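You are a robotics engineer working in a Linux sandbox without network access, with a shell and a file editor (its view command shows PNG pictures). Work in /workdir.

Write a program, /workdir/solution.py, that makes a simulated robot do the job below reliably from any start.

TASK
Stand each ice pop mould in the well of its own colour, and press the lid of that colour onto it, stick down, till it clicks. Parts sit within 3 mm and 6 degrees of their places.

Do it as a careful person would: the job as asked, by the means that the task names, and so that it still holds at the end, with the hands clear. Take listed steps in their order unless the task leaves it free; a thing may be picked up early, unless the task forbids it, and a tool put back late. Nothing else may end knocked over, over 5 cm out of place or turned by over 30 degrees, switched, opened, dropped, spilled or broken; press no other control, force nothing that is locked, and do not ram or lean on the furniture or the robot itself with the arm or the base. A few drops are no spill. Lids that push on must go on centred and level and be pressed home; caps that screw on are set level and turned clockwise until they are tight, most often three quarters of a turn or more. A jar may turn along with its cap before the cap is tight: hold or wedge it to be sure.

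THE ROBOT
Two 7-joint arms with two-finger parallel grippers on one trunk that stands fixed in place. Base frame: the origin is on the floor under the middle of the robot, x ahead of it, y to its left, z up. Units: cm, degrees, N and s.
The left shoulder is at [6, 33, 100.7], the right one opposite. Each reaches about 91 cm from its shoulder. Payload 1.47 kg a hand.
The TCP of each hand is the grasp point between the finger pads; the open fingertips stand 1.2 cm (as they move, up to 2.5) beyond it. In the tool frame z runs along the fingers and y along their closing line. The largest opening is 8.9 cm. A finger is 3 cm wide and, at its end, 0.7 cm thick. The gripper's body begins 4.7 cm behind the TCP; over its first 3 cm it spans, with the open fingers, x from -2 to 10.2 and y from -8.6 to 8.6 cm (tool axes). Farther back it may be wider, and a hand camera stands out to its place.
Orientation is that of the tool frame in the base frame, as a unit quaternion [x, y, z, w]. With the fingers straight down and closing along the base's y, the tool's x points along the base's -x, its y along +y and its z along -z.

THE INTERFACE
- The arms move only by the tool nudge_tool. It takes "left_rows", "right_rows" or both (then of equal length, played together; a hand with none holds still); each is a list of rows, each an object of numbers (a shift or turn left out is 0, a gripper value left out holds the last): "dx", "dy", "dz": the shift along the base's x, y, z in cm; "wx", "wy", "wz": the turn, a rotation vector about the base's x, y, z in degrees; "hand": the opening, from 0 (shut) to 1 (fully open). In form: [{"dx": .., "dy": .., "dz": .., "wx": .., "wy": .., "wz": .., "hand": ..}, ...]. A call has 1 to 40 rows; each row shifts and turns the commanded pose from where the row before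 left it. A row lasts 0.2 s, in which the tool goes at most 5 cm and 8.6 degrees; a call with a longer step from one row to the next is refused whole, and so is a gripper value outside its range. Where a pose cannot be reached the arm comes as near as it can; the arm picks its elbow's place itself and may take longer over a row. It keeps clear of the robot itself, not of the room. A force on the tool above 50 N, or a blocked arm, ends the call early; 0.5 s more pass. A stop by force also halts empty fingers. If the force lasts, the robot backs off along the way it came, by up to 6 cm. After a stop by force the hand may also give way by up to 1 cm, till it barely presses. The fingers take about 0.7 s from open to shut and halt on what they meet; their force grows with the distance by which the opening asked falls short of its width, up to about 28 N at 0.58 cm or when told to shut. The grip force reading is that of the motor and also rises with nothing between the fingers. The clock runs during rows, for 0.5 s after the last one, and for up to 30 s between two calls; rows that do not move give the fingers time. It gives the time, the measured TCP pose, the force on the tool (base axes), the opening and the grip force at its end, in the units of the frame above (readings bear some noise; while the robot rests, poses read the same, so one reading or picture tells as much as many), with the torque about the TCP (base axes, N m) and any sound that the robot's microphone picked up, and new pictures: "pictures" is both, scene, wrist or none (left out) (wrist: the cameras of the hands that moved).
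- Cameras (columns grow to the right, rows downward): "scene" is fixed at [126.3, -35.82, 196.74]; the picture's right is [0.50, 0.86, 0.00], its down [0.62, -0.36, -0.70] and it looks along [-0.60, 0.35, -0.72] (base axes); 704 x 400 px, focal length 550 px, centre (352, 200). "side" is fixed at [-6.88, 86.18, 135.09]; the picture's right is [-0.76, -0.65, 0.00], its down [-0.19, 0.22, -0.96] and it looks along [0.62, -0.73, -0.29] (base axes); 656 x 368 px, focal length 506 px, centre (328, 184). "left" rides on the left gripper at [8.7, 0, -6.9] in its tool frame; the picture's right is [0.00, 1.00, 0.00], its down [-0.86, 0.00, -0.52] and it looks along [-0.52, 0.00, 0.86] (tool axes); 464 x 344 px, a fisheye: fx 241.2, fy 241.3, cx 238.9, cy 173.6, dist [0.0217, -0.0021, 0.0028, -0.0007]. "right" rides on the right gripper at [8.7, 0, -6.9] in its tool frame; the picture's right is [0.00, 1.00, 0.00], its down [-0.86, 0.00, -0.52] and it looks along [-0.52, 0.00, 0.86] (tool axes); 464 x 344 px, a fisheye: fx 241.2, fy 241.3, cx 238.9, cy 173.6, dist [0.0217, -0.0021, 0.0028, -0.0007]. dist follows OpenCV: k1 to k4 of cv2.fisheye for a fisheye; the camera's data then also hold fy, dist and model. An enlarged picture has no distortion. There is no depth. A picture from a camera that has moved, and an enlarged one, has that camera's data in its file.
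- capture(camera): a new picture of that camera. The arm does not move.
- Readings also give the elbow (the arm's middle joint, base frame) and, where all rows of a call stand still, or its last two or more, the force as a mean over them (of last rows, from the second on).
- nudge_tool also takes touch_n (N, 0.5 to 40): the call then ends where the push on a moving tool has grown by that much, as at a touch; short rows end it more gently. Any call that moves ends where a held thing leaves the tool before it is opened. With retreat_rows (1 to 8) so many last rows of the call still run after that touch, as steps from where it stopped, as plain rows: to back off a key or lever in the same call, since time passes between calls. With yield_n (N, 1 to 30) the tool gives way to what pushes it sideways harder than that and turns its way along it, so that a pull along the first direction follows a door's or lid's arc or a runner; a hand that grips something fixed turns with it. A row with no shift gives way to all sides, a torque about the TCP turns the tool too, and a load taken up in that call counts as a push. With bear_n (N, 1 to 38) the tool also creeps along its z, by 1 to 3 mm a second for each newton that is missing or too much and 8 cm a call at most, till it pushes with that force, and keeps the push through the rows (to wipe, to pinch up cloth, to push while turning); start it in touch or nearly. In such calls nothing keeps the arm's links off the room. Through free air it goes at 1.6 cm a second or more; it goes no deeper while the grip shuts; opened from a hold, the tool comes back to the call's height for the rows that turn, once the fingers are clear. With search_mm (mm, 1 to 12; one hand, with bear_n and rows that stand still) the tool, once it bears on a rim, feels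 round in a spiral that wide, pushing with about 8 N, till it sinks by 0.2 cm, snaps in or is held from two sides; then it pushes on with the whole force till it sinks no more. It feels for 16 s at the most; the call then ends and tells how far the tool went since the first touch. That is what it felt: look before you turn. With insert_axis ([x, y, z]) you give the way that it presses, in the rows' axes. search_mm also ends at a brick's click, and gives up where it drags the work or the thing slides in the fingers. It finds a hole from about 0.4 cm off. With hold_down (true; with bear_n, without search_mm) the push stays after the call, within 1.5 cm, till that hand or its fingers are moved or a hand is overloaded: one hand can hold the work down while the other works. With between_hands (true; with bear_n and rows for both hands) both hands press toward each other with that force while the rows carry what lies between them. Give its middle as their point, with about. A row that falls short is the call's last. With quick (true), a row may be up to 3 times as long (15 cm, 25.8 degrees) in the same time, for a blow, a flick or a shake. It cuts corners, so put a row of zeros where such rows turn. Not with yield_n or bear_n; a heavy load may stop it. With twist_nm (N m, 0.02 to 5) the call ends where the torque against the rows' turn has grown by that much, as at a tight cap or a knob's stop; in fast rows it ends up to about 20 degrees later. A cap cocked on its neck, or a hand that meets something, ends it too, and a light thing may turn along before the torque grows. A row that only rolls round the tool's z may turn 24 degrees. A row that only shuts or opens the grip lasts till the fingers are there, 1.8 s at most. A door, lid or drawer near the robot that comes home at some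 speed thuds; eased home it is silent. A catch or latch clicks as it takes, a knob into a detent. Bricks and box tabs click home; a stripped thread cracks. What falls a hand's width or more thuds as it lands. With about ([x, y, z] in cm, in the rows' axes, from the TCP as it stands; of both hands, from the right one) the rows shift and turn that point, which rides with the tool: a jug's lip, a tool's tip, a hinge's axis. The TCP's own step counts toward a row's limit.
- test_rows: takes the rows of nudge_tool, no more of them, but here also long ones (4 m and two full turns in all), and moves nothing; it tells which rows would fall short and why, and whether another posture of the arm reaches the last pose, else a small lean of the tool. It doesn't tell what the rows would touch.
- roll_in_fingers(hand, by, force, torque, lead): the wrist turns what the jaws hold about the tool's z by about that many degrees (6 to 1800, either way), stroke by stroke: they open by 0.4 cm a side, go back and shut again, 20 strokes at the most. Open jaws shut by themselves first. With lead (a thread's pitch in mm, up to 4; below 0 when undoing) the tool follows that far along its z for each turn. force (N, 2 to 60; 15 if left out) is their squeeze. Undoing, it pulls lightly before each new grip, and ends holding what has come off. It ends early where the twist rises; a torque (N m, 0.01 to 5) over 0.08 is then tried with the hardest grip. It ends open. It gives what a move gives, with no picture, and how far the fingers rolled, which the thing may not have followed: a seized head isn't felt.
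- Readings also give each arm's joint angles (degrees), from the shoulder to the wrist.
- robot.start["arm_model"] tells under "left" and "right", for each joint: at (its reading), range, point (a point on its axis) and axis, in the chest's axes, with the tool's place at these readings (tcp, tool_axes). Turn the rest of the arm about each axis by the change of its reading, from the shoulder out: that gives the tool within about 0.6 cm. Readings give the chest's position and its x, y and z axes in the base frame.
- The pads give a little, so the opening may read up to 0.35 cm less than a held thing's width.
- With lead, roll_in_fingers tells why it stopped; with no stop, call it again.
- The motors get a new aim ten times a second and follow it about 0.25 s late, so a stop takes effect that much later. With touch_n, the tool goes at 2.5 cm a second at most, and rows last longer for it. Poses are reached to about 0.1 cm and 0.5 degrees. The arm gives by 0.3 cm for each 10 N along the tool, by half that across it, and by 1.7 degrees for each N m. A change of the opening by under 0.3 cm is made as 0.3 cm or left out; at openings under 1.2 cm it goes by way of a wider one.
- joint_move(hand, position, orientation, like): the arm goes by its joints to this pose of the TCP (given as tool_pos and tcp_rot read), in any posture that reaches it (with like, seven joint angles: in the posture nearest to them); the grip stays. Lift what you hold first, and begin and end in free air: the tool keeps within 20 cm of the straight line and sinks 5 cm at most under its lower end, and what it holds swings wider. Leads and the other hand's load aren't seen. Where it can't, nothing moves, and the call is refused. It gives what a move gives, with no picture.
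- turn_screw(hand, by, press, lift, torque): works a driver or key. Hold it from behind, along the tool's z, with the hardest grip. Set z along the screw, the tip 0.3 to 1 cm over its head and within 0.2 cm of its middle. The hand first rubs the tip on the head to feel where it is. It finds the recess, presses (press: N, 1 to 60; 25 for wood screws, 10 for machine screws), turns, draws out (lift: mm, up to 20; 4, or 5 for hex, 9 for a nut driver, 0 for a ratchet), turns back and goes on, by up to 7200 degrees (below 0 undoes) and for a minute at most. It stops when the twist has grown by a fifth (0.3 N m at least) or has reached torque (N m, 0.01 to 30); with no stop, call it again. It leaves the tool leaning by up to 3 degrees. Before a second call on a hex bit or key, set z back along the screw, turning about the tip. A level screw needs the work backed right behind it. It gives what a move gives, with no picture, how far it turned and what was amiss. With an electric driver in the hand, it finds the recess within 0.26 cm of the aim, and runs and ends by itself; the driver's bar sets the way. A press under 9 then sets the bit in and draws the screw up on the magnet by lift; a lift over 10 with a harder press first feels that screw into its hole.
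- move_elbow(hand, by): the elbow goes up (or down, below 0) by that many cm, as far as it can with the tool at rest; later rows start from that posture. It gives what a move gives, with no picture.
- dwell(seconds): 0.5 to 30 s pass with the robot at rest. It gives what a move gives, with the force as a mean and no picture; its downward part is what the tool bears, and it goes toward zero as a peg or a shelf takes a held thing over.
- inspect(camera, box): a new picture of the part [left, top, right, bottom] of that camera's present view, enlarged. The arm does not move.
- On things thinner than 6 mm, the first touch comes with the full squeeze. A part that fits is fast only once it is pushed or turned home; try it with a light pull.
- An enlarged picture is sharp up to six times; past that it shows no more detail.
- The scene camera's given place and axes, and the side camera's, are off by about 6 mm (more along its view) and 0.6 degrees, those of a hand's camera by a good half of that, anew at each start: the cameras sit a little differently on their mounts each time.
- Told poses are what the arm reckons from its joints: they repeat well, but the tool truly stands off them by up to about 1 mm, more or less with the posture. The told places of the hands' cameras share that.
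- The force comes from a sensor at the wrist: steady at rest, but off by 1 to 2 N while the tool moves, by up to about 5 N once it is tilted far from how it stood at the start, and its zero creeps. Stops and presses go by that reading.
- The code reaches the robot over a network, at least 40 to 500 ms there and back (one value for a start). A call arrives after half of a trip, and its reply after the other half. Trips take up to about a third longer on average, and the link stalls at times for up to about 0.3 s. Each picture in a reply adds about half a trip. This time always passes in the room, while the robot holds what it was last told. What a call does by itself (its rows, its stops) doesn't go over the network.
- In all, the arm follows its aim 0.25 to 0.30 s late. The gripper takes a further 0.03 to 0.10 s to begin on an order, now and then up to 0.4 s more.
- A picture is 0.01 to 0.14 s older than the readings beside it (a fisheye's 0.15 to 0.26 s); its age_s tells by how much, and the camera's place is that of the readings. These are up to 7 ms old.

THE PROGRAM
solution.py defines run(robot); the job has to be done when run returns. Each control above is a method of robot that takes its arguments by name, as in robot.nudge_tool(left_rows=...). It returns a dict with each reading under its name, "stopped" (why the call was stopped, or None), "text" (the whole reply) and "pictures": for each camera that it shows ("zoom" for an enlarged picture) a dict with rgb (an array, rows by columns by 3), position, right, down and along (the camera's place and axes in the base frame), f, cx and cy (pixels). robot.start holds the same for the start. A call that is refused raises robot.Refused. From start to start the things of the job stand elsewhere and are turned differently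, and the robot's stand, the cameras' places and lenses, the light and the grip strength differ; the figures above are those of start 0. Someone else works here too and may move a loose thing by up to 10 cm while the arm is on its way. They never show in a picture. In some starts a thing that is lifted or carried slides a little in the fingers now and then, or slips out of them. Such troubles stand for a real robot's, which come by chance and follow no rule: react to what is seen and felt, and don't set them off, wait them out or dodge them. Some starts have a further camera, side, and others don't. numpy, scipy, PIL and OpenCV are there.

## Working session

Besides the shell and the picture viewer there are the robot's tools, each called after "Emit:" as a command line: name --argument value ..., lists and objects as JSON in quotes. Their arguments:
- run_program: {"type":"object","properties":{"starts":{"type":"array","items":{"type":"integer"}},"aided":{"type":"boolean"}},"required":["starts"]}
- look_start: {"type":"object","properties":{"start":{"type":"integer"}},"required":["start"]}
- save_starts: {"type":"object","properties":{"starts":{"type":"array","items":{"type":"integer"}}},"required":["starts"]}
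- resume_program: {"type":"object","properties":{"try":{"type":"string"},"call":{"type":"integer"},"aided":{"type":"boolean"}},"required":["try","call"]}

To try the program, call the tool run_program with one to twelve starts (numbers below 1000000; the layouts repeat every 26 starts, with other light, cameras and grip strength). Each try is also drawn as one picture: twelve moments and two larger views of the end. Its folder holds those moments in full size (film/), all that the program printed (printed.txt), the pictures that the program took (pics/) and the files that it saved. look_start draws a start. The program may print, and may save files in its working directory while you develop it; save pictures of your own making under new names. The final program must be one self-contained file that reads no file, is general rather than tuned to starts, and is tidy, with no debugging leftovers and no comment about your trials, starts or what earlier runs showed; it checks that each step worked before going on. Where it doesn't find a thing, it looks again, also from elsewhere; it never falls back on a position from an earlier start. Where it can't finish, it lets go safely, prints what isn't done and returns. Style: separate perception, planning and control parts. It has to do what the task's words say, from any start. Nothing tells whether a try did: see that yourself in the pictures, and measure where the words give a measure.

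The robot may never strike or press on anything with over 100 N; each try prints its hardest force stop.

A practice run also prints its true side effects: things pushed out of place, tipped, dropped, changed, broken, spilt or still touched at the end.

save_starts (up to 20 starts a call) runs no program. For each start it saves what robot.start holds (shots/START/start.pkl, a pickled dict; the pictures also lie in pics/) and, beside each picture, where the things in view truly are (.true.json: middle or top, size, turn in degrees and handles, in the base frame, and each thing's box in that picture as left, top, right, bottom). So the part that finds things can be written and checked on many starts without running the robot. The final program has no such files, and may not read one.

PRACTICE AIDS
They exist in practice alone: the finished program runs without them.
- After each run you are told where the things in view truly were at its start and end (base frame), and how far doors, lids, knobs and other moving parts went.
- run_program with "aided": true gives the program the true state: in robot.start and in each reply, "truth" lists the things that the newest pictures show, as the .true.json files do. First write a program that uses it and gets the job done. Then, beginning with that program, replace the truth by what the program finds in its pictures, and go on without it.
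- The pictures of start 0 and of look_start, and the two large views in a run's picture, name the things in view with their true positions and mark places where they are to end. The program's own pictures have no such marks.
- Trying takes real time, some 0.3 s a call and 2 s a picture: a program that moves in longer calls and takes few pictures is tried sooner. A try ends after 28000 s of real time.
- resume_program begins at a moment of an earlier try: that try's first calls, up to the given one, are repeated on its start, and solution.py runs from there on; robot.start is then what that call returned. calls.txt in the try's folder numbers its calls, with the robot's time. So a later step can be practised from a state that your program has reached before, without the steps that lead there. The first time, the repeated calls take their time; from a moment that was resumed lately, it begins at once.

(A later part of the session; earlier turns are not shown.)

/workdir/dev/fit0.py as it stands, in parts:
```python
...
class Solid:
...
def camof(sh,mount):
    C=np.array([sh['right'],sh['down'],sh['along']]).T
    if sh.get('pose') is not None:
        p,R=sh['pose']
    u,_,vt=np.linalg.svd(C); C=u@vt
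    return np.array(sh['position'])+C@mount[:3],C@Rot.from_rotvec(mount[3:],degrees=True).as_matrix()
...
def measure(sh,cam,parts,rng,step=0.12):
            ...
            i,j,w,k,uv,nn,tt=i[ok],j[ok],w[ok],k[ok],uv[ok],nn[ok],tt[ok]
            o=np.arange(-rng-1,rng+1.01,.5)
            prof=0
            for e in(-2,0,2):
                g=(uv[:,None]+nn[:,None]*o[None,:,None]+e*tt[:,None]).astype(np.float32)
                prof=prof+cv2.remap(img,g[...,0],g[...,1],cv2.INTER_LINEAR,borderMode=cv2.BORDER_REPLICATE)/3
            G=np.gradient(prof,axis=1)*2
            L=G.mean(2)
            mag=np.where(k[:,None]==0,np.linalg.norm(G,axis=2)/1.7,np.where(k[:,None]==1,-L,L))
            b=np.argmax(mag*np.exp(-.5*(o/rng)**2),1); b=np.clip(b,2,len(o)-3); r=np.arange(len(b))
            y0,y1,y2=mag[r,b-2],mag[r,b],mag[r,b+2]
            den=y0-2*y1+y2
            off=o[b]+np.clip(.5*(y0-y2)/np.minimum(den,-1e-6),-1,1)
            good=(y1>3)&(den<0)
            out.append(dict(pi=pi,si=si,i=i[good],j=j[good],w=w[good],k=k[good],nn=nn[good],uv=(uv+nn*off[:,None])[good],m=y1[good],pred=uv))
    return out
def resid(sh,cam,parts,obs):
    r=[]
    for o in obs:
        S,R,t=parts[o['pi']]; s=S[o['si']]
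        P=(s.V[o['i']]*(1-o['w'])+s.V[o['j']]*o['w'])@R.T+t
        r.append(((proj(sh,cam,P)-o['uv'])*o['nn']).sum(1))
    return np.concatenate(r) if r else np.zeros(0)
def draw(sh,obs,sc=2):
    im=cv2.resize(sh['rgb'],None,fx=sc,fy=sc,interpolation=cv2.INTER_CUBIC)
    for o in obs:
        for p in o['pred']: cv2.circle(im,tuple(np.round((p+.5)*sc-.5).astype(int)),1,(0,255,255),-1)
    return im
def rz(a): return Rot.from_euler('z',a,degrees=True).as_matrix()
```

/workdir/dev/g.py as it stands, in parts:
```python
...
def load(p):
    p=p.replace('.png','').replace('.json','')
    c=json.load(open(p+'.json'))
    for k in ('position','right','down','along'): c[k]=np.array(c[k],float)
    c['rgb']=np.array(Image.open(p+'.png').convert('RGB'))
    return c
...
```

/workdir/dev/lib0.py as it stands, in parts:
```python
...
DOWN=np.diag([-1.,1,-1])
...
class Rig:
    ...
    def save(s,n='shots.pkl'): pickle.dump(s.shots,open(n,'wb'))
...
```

```bash
cd /workdir; cat > tmp/f2.py <<'E'
import sys; sys.path.insert(0,'dev')
from fit0 import *
from PIL import Image
S=[s for s in pickle.load(open('runs/005_start0/shots.pkl','rb')) if s['tag']]
P=dict(z=90.,lx=58.28,ly=-28.2,lw=-15.,mx=59.6,my=35.1,mw=22.,wx=52.55,wy=5.97,ww=-3.5,
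 ma=2.3,mb=1.35,mr=1.05,mh=8.1,mba=2.0,mbb=1.05,mbr=.75,mia=2.1,mib=1.15,mir=.85,
 ca=2.6,cb=1.65,cr=1.35,cz0=3.2,cz1=4.2,cia=2.35,cib=1.4,cir=1.1,sa=.6,sb=.2,sz=9.95,ha=1.5,hb=.7,hr=.5,fa=1.7,fb=.9,fr=.7,fz=.35,
 wa=2.6,wb=1.7,wr=1.3,wh=4.3,wia=2.35,wib=1.45,wir=1.1,pitch=4.4,wba=2.6,wbb=1.7,wbr=1.3,pz=.8)
for h in 'rl':
    for i in range(6): P[h+str(i)]=0.
def parts(P,tag):
    g=type('o',(),P)
    if tag=='mould': return [([Solid((g.mba,g.mbb,g.mbr,0),(g.ma,g.mb,g.mr,g.mh),(g.mia,g.mib,g.mir,g.mh))],rz(g.mw),np.array([g.mx,g.my,g.z]))]
    if tag=='lid': return [([Solid((g.ca,g.cb,g.cr,g.cz0),(g.ca,g.cb,g.cr,g.cz1),(g.cia,g.cib,g.cir,g.cz1)),Solid((g.sa,g.sb,.08,g.cz1-.6),(g.sa,g.sb,.08,g.sz)),
        Solid((g.ha,g.hb,g.hr,g.fz+.3),(g.ha,g.hb,g.hr,g.cz0)),Solid((g.fa,g.fb,g.fr,0),(g.fa,g.fb,g.fr,g.fz))],rz(g.lw),np.array([g.lx,g.ly,g.z]))]
    R=rz(g.ww); s=[Solid((g.wba,g.wbb,g.wbr,g.pz),(g.wa,g.wb,g.wr,g.wh),(g.wia,g.wib,g.wir,g.wh))]
    return [(s,R,np.array([g.wx,g.wy,g.z])+R[:,1]*g.pitch*k) for k in range(-2,3)]
def cam(P,s): return camof(s,np.array([P[s['hand'][0]+str(i)] for i in range(6)]))
P0=dict(P)
def solve(keys,rng):
    obs=[measure(s,cam(P,s),parts(P,s['tag']),rng) for s in S]
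    def f(x,split=False):
        Q=dict(P,**dict(zip(keys,x))); pp={t:parts(Q,t) for t in('lid','mould','well')}
        r=[resid(s,cam(Q,s),pp[s['tag']],o) for s,o in zip(S,obs)]
        if split: return r
        return np.concatenate(r+[(x-np.array([P0[k] for k in keys]))*1.0])
    r=least_squares(f,[P[k] for k in keys],loss='cauchy',f_scale=rng/6,max_nfev=10)
    P.update(zip(keys,r.x)); print(rng,[round(float(np.median(np.abs(a))),2) for a in f(r.x,True)])
    return obs
pos='z lx ly lw mx my mw wx wy ww mh wh cz1 sz'.split()+[h+str(i) for h in 'rl' for i in range(6)]
for rng in (16,12,12): solve(pos,rng)
for rng in (12,12,8,8,6,5,5): obs=solve(list(P),rng)
print({k:round(float(v),3) for k,v in P.items()})
pickle.dump(P,open('tmp/P.pkl','wb'))
ims=[draw(s,o,1.5) for s,o in zip(S,obs)]
Image.fromarray(np.vstack([np.hstack([ims[i] for i in r]) for r in([1,5,7],[11,14,16])])).save('tmp/m.png')
E
time python3 tmp/f2.py
```

```text
16 [2.26, 1.93, 2.3, 2.6, 2.48, 1.72, 3.18, 5.15, 4.09, 4.49, 2.65, 2.83, 1.53, 2.09, 0.96, 7.48, 6.07]
12 [2.36, 1.68, 2.12, 2.13, 2.1, 1.6, 3.62, 4.15, 3.76, 3.97, 2.03, 2.26, 1.12, 1.11, 0.92, 3.45, 3.94]
12 [2.54, 1.74, 2.43, 2.04, 2.17, 1.59, 3.58, 3.87, 3.75, 4.06, 1.83, 2.08, 0.95, 0.94, 0.92, 4.08, 4.05]
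12 [1.36, 0.75, 1.14, 1.08, 1.42, 1.21, 0.8, 1.09, 0.76, 0.95, 0.92, 1.71, 0.98, 0.78, 0.75, 0.47, 0.61]
12 [1.19, 0.89, 1.17, 1.05, 1.52, 1.12, 0.85, 1.08, 0.78, 0.88, 0.86, 1.71, 0.94, 0.78, 0.74, 0.59, 0.62]
8 [1.27, 0.76, 1.04, 0.87, 1.28, 1.17, 0.66, 0.9, 0.62, 0.66, 0.68, 1.53, 0.83, 1.13, 0.66, 0.52, 0.58]
8 [1.25, 0.77, 1.02, 0.85, 1.34, 1.1, 0.63, 0.9, 0.6, 0.64, 0.66, 1.46, 0.83, 1.1, 0.65, 0.5, 0.59]
6 [1.2, 0.73, 0.86, 0.76, 0.98, 0.9, 0.48, 0.73, 0.52, 0.51, 0.44, 1.47, 0.56, 1.42, 0.47, 0.5, 0.64]
5 [1.17, 0.72, 0.78, 0.75, 0.94, 0.84, 0.4, 0.65, 0.48, 0.46, 0.39, 1.53, 0.44, 1.32, 0.49, 0.5, 0.64]
5 [1.15, 0.75, 0.78, 0.74, 0.97, 0.82, 0.4, 0.66, 0.48, 0.46, 0.34, 1.55, 0.43, 1.29, 0.51, 0.51, 0.65]
{'z': 89.957, 'lx': 58.244, 'ly': -28.086, 'lw': -19.827, 'mx': 59.544, 'my': 34.887, 'mw': 15.477, 'wx': 52.541, 'wy': 6.169, 'ww': -4.129, 'ma': 2.267, 'mb': 1.374, 'mr': 1.166, 'mh': 8.512, 'mba': 1.963, 'mbb': 1.055, 'mbr': 0.79, 'mia': 1.998, 'mib': 1.103, 'mir': 0.896, 'ca': 2.493, 'cb': 1.575, 'cr': 1.165, 'cz0': 3.023, 'cz1': 4.049, 'cia': 2.394, 'cib': 1.533, 'cir': 1.39, 'sa': 0.642, 'sb': 0.202, 'sz': 9.721, 'ha': 1.262, 'hb': 0.64, 'hr': -0.119, 'fa': 1.899, 'fb': 1.083, 'fr': 0.983, 'fz': 0.383, 'wa': 2.487, 'wb': 1.596, 'wr': 1.387, 'wh': 4.065, 'wia': 2.327, 'wib': 1.415, 'wir': 1.224, 'pitch': 4.413, 'wba': 2.525, 'wbb': 1.594, 'wbr': 1.457, 'pz': 0.799, 'r0': 0.125, 'r1': -0.117, 'r2': -0.058, 'r3': 0.256, 'r4': 0.067, 'r5': 0.413, 'l0': -0.155, 'l1': 0.511, 'l2': -0.261, 'l3': 0.626, 'l4': -0.215, 'l5': -0.295}
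real	0m23.734s
user	0m33.942s
sys	0m0.373s
```

View /workdir/tmp/m.png

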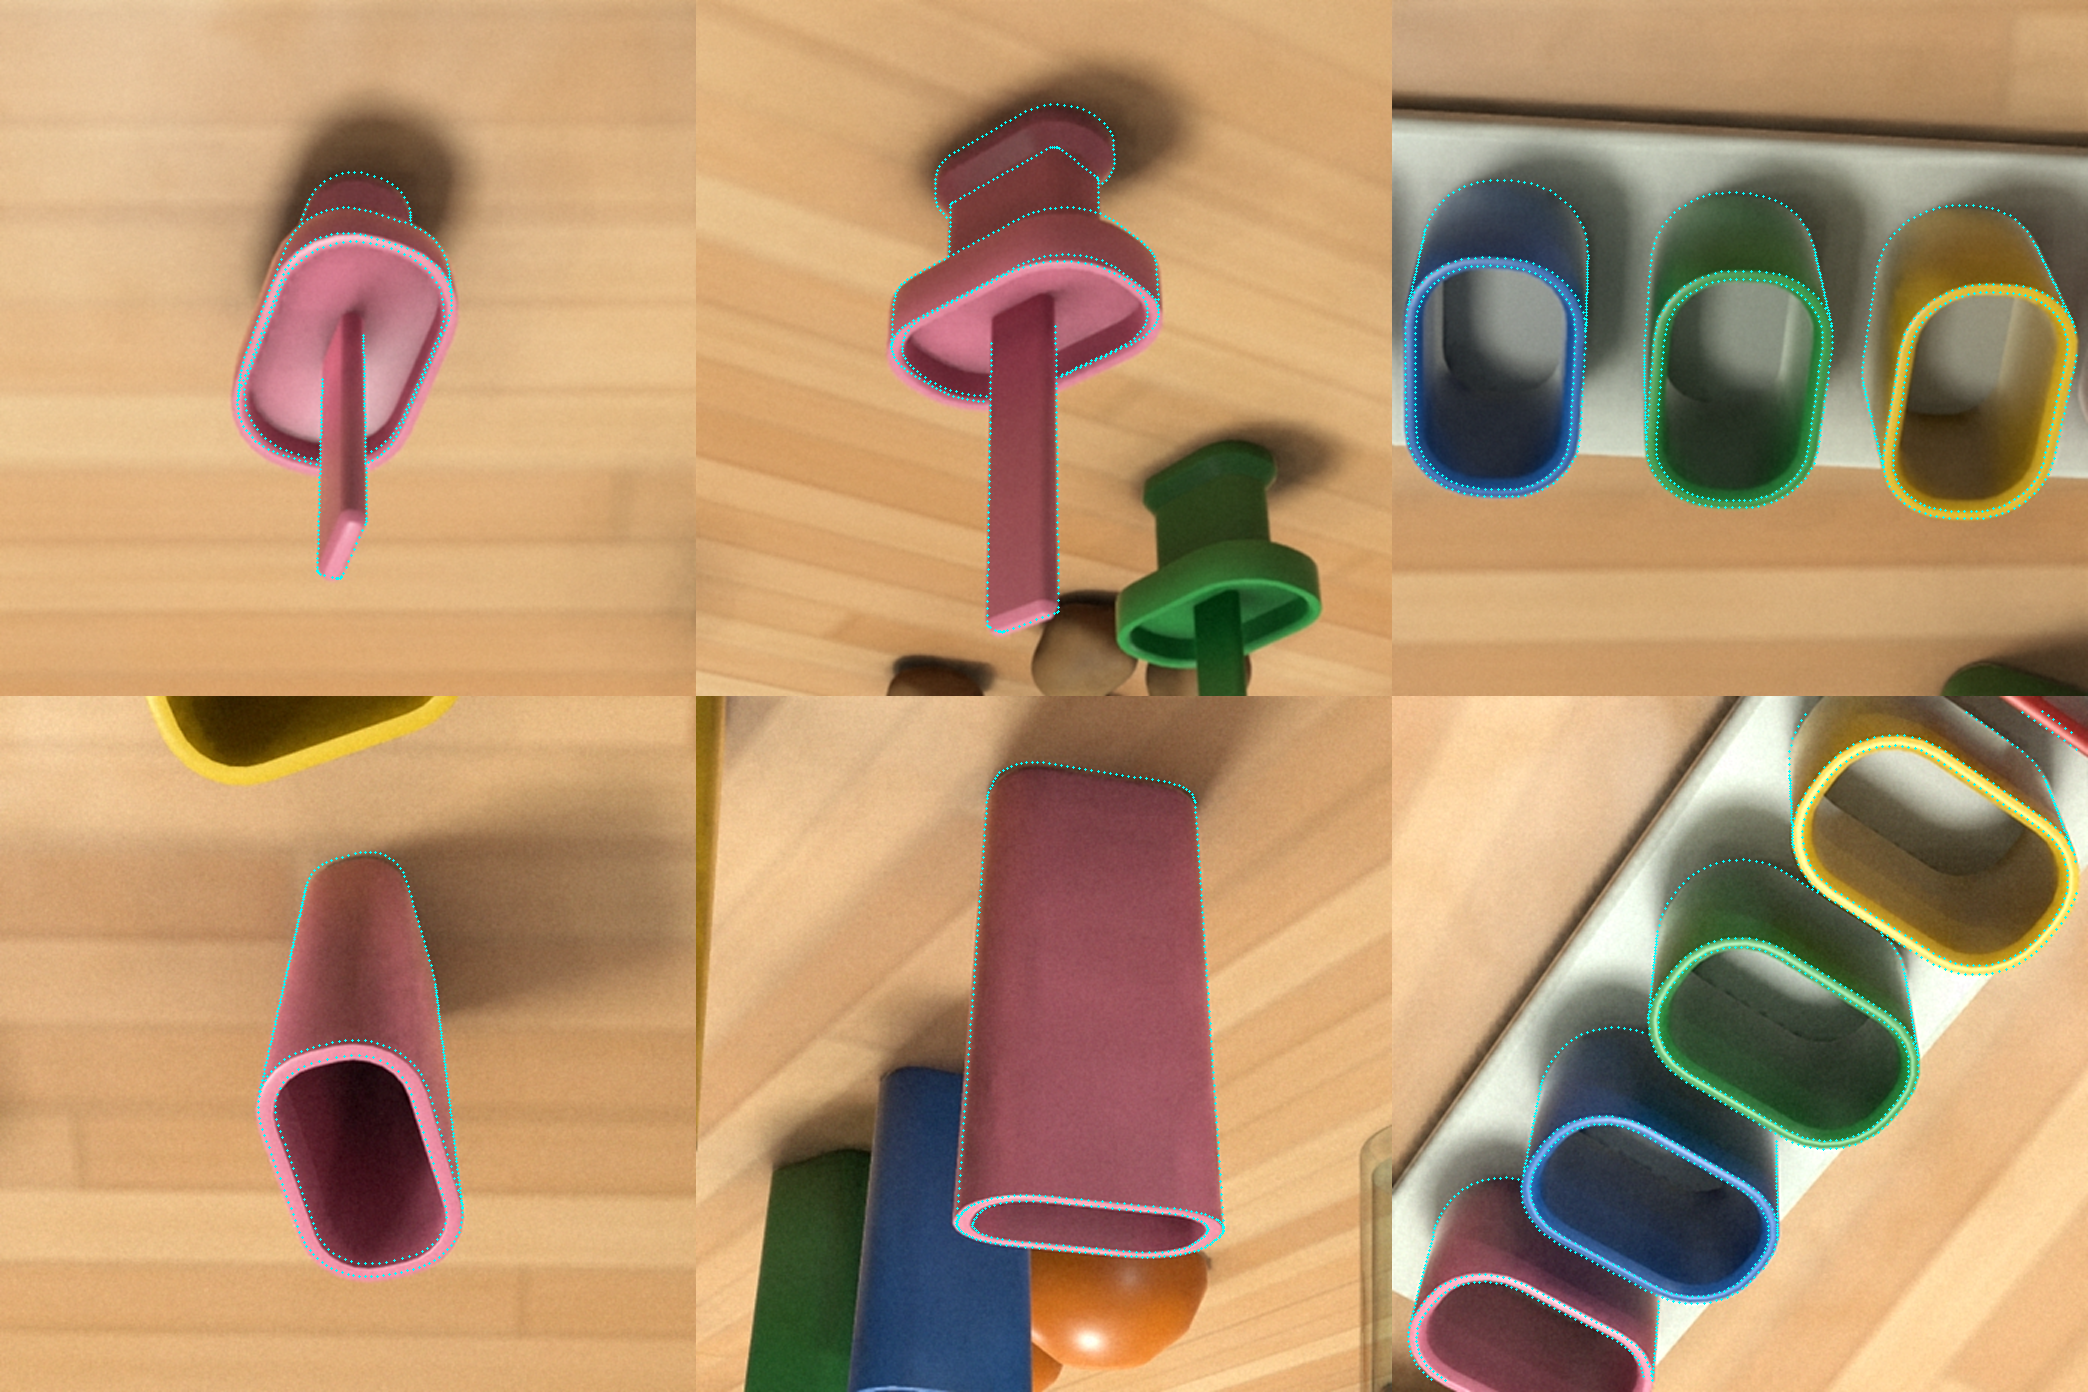

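```bash
cd /workdir; python3 - <<'E'
s=open('dev/fit0.py').read()
s=s.replace("""            mag=np.where(k[:,None]==0,np.linalg.norm(G,axis=2)/1.7,""","""            ch=(prof+8)/(prof+8).sum(2,keepdims=True); GC=np.gradient(ch,axis=1)*2
            mag=np.where(k[:,None]==0,(-(GC@np.array([0,-1,1.]))*500 if sh.get('tag')=='lid' else np.linalg.norm(G,axis=2)/1.7),""")
open('dev/fit0.py','w').write(s)
s=open('tmp/f2.py').read()
s=s.replace("ca=2.6,cb=1.65,cr=1.35,cz0=3.2,cz1=4.2,cia=2.35,cib=1.4,cir=1.1","ca=2.65,cb=1.75,cr=1.5,cz0=3.1,cz1=4.1,cia=2.4,cib=1.5,cir=1.3").replace("lw=-15.","lw=-19.5").replace("mw=22.","mw=15.5").replace("mh=8.1","mh=8.5")
s=s.replace("for r in([1,5,7],[11,14,16])","for r in([0,2,5],)")
open('tmp/f2.py','w').write(s)
E
python3 tmp/f2.py | tail -2
cat > dev/kin.py <<'E'
import numpy as np, pickle
from scipy.spatial.transform import Rotation as Rot
def rod(a,t):
    K=np.array([[0,-a[2],a[1]],[a[2],0,-a[0]],[-a[1],a[0],0]]); return np.eye(3)+np.sin(t)*K+(1-np.cos(t))*K@K
class Arm:
    def __init__(s,start,h):
        m=start['arm_model'][h]; C=np.array(start['chest axes']).T; o=np.array(start['chest position'])
        s.at=np.array(m['at']); s.lim=np.array(m['range']); s.pt=np.array(m['point'])@C.T+o; s.ax=np.array(m['axis'])@C.T
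        s.ax/=np.linalg.norm(s.ax,axis=1)[:,None]
        s.tcp=C@m['tcp']+o; s.R=Rot.from_matrix(C@np.array(m['tool_axes']).T).as_matrix()
    def fk(s,q):
        R=np.eye(3);t=np.zeros(3);pts=[];axs=[]
        for i in range(7):
            pts.append(R@s.pt[i]+t);axs.append(R@s.ax[i])
            Q=rod(s.ax[i],np.radians(q[i]-s.at[i])); t=t+R@(s.pt[i]-Q@s.pt[i]); R=R@Q
        return R@s.tcp+t,R@s.R,np.array(pts),np.array(axs)
    def ik(s,p,R,q0,pref=None,it=60,w=np.array([1,1,1,1,1,1,.3])):
        q=np.array(q0,float); pref=q.copy() if pref is None else np.array(pref,float)
        for k in range(it):
            p1,R1,pts,axs=s.fk(q)
            e=np.r_[(p-p1)/30,Rot.from_matrix(R@R1.T).as_rotvec()]
            J=np.r_[np.cross(axs,p1-pts).T/30,axs.T]
            Ji=J.T@np.linalg.inv(J@J.T+1e-3*np.eye(6))
            dq=Ji@e+(np.eye(7)-np.linalg.pinv(J)@J)@(np.radians(pref-q)*w)*(.5 if k<it-8 else 0)
            dq*=min(1,.3/max(np.abs(dq).max(),1e-9))
            q=np.clip(q+np.degrees(dq),s.lim[:,0]+2,s.lim[:,1]-2)
        return q,np.linalg.norm(e)*30
E
cat > tmp/k.py <<'E'
import sys; sys.path.insert(0,'dev')
from kin import *; from lib0 import *
np.set_printoptions(suppress=True,precision=1,linewidth=150)
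st=pickle.load(open('shots/0/start.pkl','rb'))
A={h:Arm(st,h) for h in('left','right')}
print(A['right'].fk([122.9, -108.1, -23.8, 125.3, -81.9, 132.4, -153.4])[0],[45.47,-35.16,109.12])
for h,p in [('left',[55,30,100]),('left',[55,5,100]),('left',[60,-12,100]),('right',[55,-25,100]),('right',[55,-5,100]),('right',[55,15,100])]:
    for yaw in (-135,-90,-45,0,45,90,135,180):
        best=None
        for j7 in(-120,0,120):
            q0=[-10 if h=='right' else 10,20,0,70,0,80,j7]
            q,e=A[h].ik(np.array(p),rz(yaw)@DOWN,q0,q0,w=np.array([0,0,1,0,1,0,0]))
            if best is None or e<best[1]-.01: best=q,e
        print(h,p,yaw,*best)
E
python3 tmp/k.py
```

```text
5 [0.64, 0.48, 0.58, 0.52, 0.58, 0.5, 0.41, 0.67, 0.49, 0.5, 0.34, 1.58, 0.42, 1.32, 0.53, 0.5, 0.67]
{'z': 89.982, 'lx': 58.254, 'ly': -28.073, 'lw': -19.649, 'mx': 59.545, 'my': 34.887, 'mw': 15.436, 'wx': 52.537, 'wy': 6.175, 'ww': -4.13, 'ma': 2.267, 'mb': 1.374, 'mr': 1.167, 'mh': 8.492, 'mba': 1.962, 'mbb': 1.061, 'mbr': 0.789, 'mia': 1.998, 'mib': 1.103, 'mir': 0.896, 'ca': 2.634, 'cb': 1.739, 'cr': 1.557, 'cz0': 3.258, 'cz1': 4.199, 'cia': 2.417, 'cib': 1.543, 'cir': 1.361, 'sa': 0.628, 'sb': 0.184, 'sz': 9.75, 'ha': 2.355, 'hb': 1.564, 'hr': 3.439, 'fa': 1.857, 'fb': 1.085, 'fr': 0.952, 'fz': 0.415, 'wa': 2.484, 'wb': 1.595, 'wr': 1.385, 'wh': 4.061, 'wia': 2.327, 'wib': 1.414, 'wir': 1.225, 'pitch': 4.41, 'wba': 2.527, 'wbb': 1.593, 'wbr': 1.464, 'pz': 0.792, 'r0': 0.129, 'r1': -0.077, 'r2': -0.058, 'r3': 0.305, 'r4': 0.075, 'r5': 0.419, 'l0': -0.154, 'l1': 0.512, 'l2': -0.26, 'l3': 0.62, 'l4': -0.215, 'l5': -0.282}
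[ 45.5 -35.1 109.1] [45.47, -35.16, 109.12]
left [55, 30, 100] -135 [  3.5   3.    0.  108.    0.   69.   48.5] 3.016542524097751e-14
left [55, 30, 100] -90 [  3.5   3.    0.  108.    0.   69.   93.5] 4.339857834583726e-14
left [55, 30, 100] -45 [  3.6   3.    0.  108.    0.   69.  138.5] 1.685391313107786e-14
left [55, 30, 100] 0 [   2.7    3.     0.9  108.    -0.1   69.  -173. ] 1.79743559175265
left [55, 30, 100] 45 [   3.6    3.     0.   108.     0.    69.  -131.5] 3.294633460139641e-14
left [55, 30, 100] 90 [  3.6   3.    0.  108.    0.   69.  -86.5] 3.765796497883595e-14
left [55, 30, 100] 135 [  3.6   3.    0.  108.    0.   69.  -41.5] 3.403410052525183e-14
left [55, 30, 100] 180 [  3.5   3.    0.  108.    0.   69.    3.5] 2.909297188086655e-14
left [55, 5, 100] -135 [29.8 17.5  0.  89.1  0.  73.4 74.8] 2.977297800455566e-14
left [55, 5, 100] -90 [ 29.8  17.5   0.   89.1   0.   73.4 119.8] 3.654518365793368e-14
left [55, 5, 100] -45 [ 29.8  17.5   0.   89.1   0.   73.4 164.8] 2.0499660197601266e-14
left [55, 5, 100] 0 [  29.8   17.5    0.    89.1    0.    73.4 -150.2] 4.1152812377723974e-14
left [55, 5, 100] 45 [  29.8   17.5    0.    89.1    0.    73.4 -105.2] 4.5200061928264354e-14
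left [55, 5, 100] 90 [ 29.8  17.5   0.   89.1   0.   73.4 -60.2] 2.4107891953001584e-14
left [55, 5, 100] 135 [ 29.8  17.5   0.   89.1   0.   73.4 -15.2] 2.193287087124407e-14
left [55, 5, 100] 180 [29.8 17.5  0.  89.1  0.  73.4 29.8] 4.782088456506338e-14
left [60, -12, 100] -135 [ 39.8  62.8  -0.1  15.7   0.1 100.8  84.8] 2.220999574096086
left [60, -12, 100] -90 [ 39.8  65.7  -0.1  10.4   0.1 103.  129.8] 2.049033024983151
left [60, -12, 100] -45 [ 40.1  54.   -0.9  31.9   0.7  93.4 173. ] 2.3348363466211586
left [60, -12, 100] 0 [  39.9   57.3   -0.2   25.8    0.1   96.1 -140.2] 2.3058869877161845
left [60, -12, 100] 45 [ 39.8  67.1  -0.2   7.8   0.2 103.7 -95.2] 1.934098015105649
left [60, -12, 100] 90 [ 39.8  67.3  -0.2   7.4   0.2 103.7 -50.2] 1.9121416410391447
left [60, -12, 100] 135 [ 39.8  66.7  -0.2   8.5   0.2 103.6  -5.2] 1.9764190172062308
left [60, -12, 100] 180 [ 39.8  66.1  -0.1   9.6   0.1 103.3  39.8] 2.0209915140282244
right [55, -25, 100] -135 [  9.2   4.   -0.  106.8  -0.   69.2 -35.8] 1.917590165800998e-14
right [55, -25, 100] -90 [  9.2   4.   -0.  106.8  -0.   69.2 -80.8] 1.3847393150995782e-14
right [55, -25, 100] -45 [   9.2    4.    -0.   106.8   -0.    69.2 -125.7] 2.2678487914900688e-14
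right [55, -25, 100] 0 [   9.2    4.    -0.   106.8   -0.    69.2 -170.7] 2.902298539049819e-14
right [55, -25, 100] 45 [  9.2   3.9  -0.  106.8  -0.   69.2 144.3] 3.439174121374278e-14
right [55, -25, 100] 90 [  9.2   3.9  -0.  106.8  -0.   69.2  99.3] 2.2218078995577845e-14
right [55, -25, 100] 135 [  9.2   3.9  -0.  106.8  -0.   69.2  54.2] 2.0197918598858402e-14
right [55, -25, 100] 180 [  9.2   3.9  -0.  106.8  -0.   69.2   9.2] 5.182704230321177e-14
right [55, -5, 100] -135 [ 29.7  17.4  -0.   89.3  -0.   73.3 -15.3] 3.338438630318576e-14
right [55, -5, 100] -90 [ 29.7  17.4  -0.   89.3  -0.   73.3 -60.3] 2.2502649683786704e-14
right [55, -5, 100] -45 [  29.7   17.4   -0.    89.3   -0.    73.3 -105.3] 2.049594986965099e-14
right [55, -5, 100] 0 [  29.7   17.4   -0.    89.3   -0.    73.3 -150.3] 4.8022555006238856e-14
right [55, -5, 100] 45 [ 29.7  17.4  -0.   89.3  -0.   73.3 164.7] 4.0179283590263634e-14
right [55, -5, 100] 90 [ 29.7  17.4  -0.   89.3  -0.   73.3 119.7] 4.651902501484906e-14
right [55, -5, 100] 135 [29.7 17.4 -0.  89.3 -0.  73.3 74.7] 2.9791202276236764e-14
right [55, -5, 100] 180 [29.7 17.4 -0.  89.3 -0.  73.3 29.7] 1.1348579824174581e-14
right [55, 15, 100] -135 [44.4 54.5 -0.1 30.   0.  95.2 -0.6] 0.6277741784147647
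right [55, 15, 100] -90 [ 44.4  54.5  -0.1  30.    0.   95.2 -45.6] 0.6318357527916392
right [55, 15, 100] -45 [ 44.4  54.5  -0.1  30.    0.   95.2 -90.6] 0.6344648110204973
right [55, 15, 100] 0 [  44.4   54.5   -0.1   30.     0.    95.2 -135.6] 0.6341344781356761
right [55, 15, 100] 45 [ 45.2  61.8  -5.2  16.6   4.6 101.4 173. ] 2.844220429973995
right [55, 15, 100] 90 [ 44.4  54.6  -0.1  30.    0.   95.2 134.4] 0.6269709800232973
right [55, 15, 100] 135 [44.4 54.6 -0.1 29.9  0.  95.2 89.4] 0.6243204589522733
right [55, 15, 100] 180 [44.4 54.6 -0.1 29.9  0.  95.2 44.4] 0.6246551076985994
```

View /workdir/tmp/m.png

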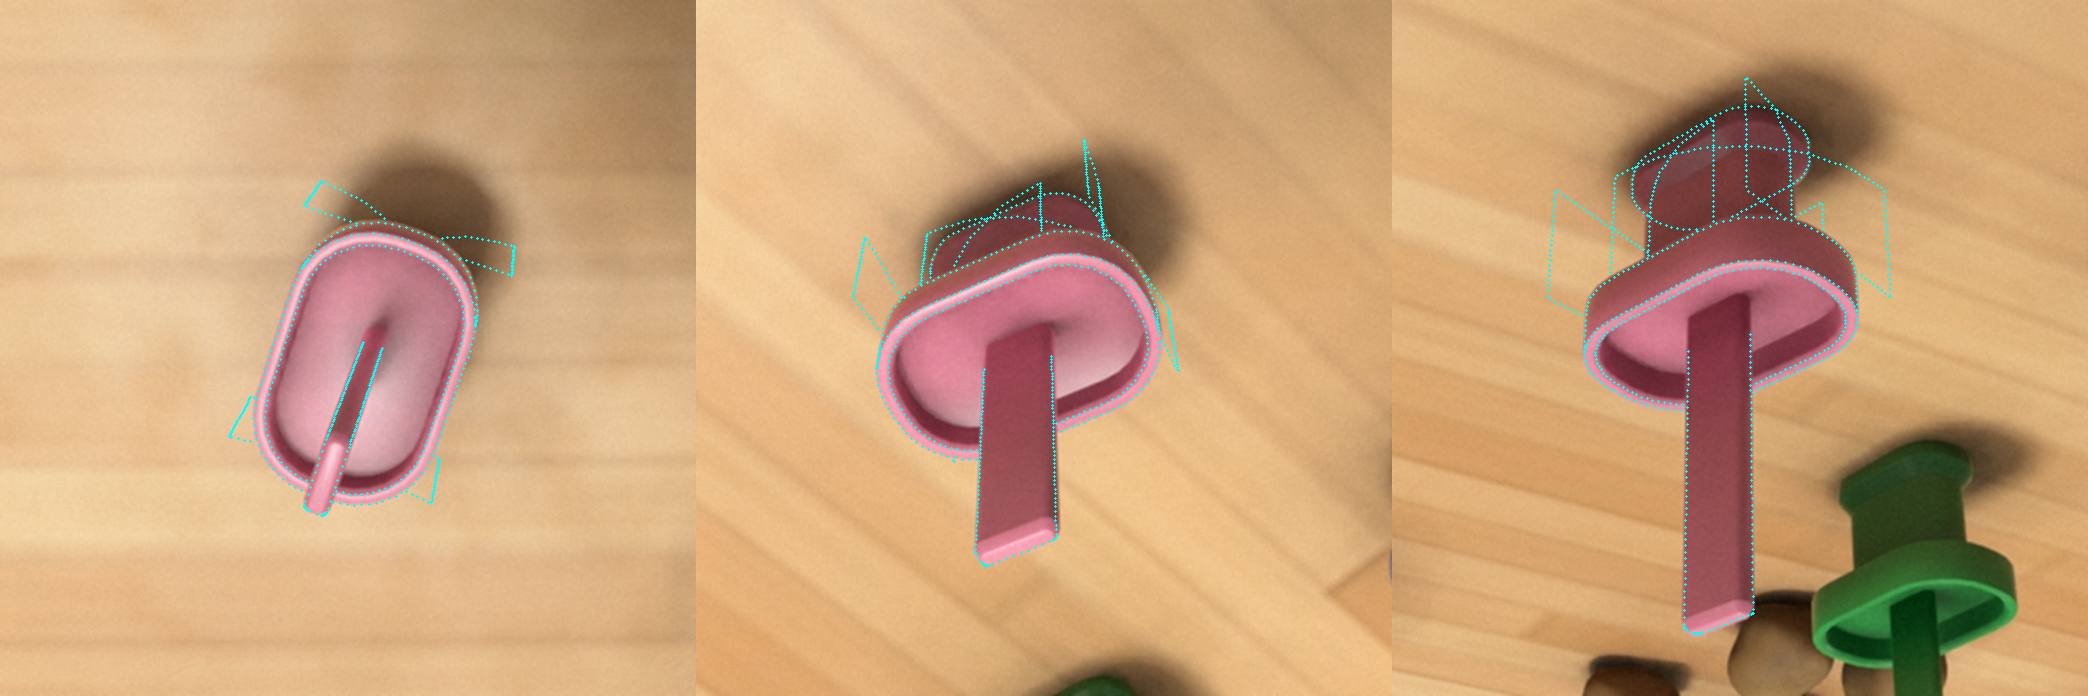

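```bash
cd /workdir
cat > tmp/c.py <<'E'
import pickle,numpy as np,cv2
from PIL import Image
rows=[]
for s in range(20):
    d=pickle.load(open(f'shots/{s}/start.pkl','rb'))
    c=d['pictures']['right']; im=c['rgb']
    rows.append(im[120:320])
Image.fromarray(np.vstack([np.hstack(rows[i*4:i*4+4]) for i in range(5)])).save('tmp/m.png')
E
python3 tmp/c.py; python3 -c "import matplotlib; print(matplotlib.__version__)"; python3 -c "import scipy,cv2,numpy; print(scipy.__version__,cv2.__version__,numpy.__version__)"
```

```text
1.16.1 4.12.0 2.3.5Traceback (most recent call last):
  File "<string>", line 1, in <module>
    import matplotlib; print(matplotlib.__version__)
    ^^^^^^^^^^^^^^^^^
ModuleNotFoundError: No module named 'matplotlib'
```

View /workdir/tmp/m.png

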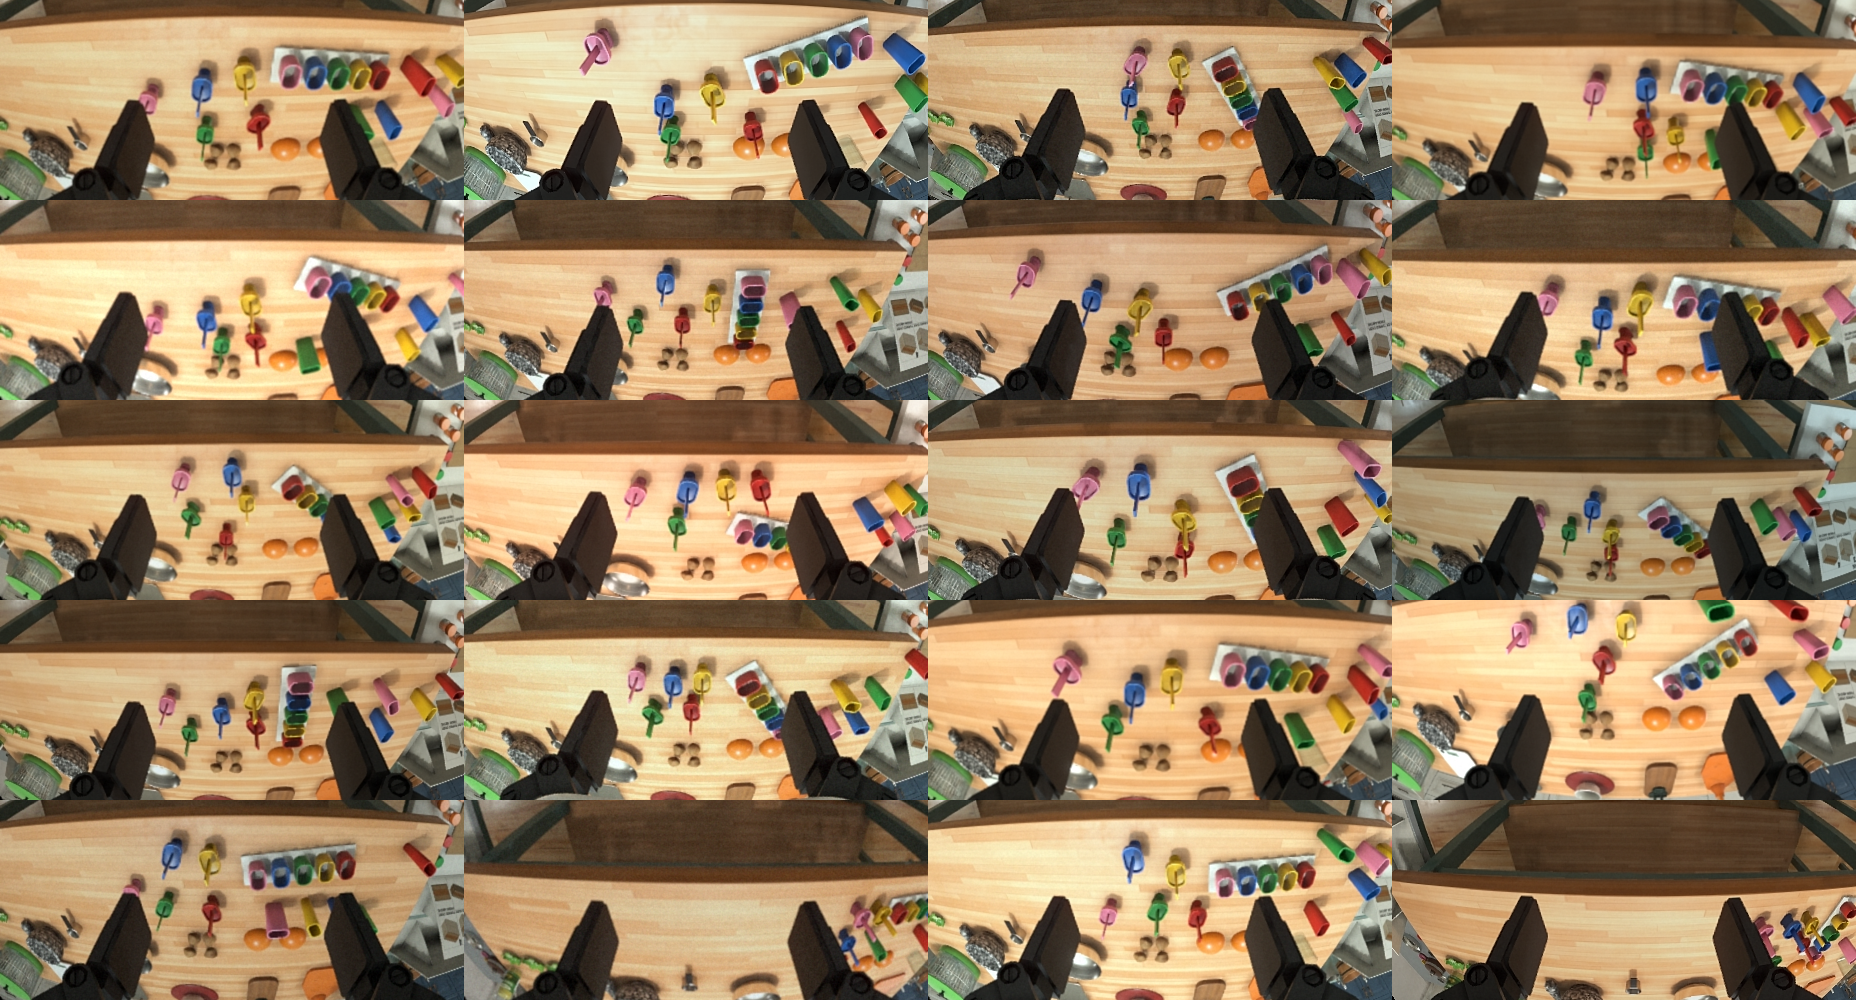

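```bash
cd /workdir; cat > tmp/c.py <<'E'
import pickle,numpy as np,cv2,sys
from PIL import Image
def proj(c,P):
    q=(P-c['position'])@np.array([c['right'],c['down'],c['along']]).T
    if c.get('model')=='fisheye':
        r=np.hypot(q[:,0],q[:,1]); th=np.arctan2(r,q[:,2]); k=c['dist']; td=th*(1+k[0]*th**2+k[1]*th**4+k[2]*th**6+k[3]*th**8)
        return q[:,:2]/r[:,None]*td[:,None]*c['f']+[c['cx'],c['cy']]
    return q[:,:2]/q[:,2:]*c['f']+[c['cx'],c['cy']]
G=np.array([[x,y,z] for x in np.linspace(47,74,8) for y in np.linspace(-32,30,12) for z in(90,95)])
out=[]
for cam in('scene','right'):
    pl=np.zeros((500,1440,3),np.uint8)+255
    for s in range(20):
        d=pickle.load(open(f'shots/{s}/start.pkl','rb'))
        c=d['pictures'][cam]; im=c['rgb']
        m=np.zeros(im.shape[:2],np.uint8); cv2.fillConvexPoly(m,cv2.convexHull(proj(c,G).astype(np.int32)),1)
        f=cv2.GaussianBlur(im.astype(np.float32),(0,0),.7)
        med=np.median(f[(m>0)&(f.max(2)>100)],0); print(cam,s,med.round(),(med/med[0]).round(2))
        hsv=cv2.cvtColor(f/255,cv2.COLOR_RGB2HSV)
        gr=np.abs(cv2.Sobel(f,-1,1,0)).max(2)+np.abs(cv2.Sobel(f,-1,0,1)).max(2)
        k=(m>0)&(hsv[...,2]>.17)&(gr<130)
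        h=hsv[k]; pl[(499-h[:,1]*499).astype(int),(((h[:,0]+90)%360)*4).astype(int)%1440]=im[k]
    for a in range(0,360,10): cv2.putText(pl,str((a-90)%360),(a*4,495),0,.35,(0,0,0)); pl[:,a*4][::5]=0
    for a in range(10): pl[a*50,::5]=0
    out.append(pl)
Image.fromarray(np.vstack(out)).save('tmp/m.png')
E
python3 tmp/c.py | awk 'NR%3==0'
```

```text
scene 2 [186. 145. 107.] [1.   0.78 0.57]
scene 5 [218. 168. 123.] [1.   0.77 0.57]
scene 8 [197. 148. 102.] [1.   0.75 0.52]
scene 11 [183. 140.  97.] [1.   0.76 0.53]
scene 14 [182. 139.  96.] [1.   0.76 0.53]
scene 17 [204. 153. 107.] [1.   0.75 0.53]
right 0 [224. 178. 129.] [1.   0.8  0.58]
right 3 [221. 173. 125.] [1.   0.78 0.56]
right 6 [201. 157. 119.] [1.   0.78 0.59]
right 9 [250. 194. 146.] [1.   0.78 0.58]
right 12 [203. 162. 117.] [1.   0.8  0.58]
right 15 [247. 195. 142.] [1.   0.79 0.58]
right 18 [240. 199. 149.] [1.   0.83 0.62]
```

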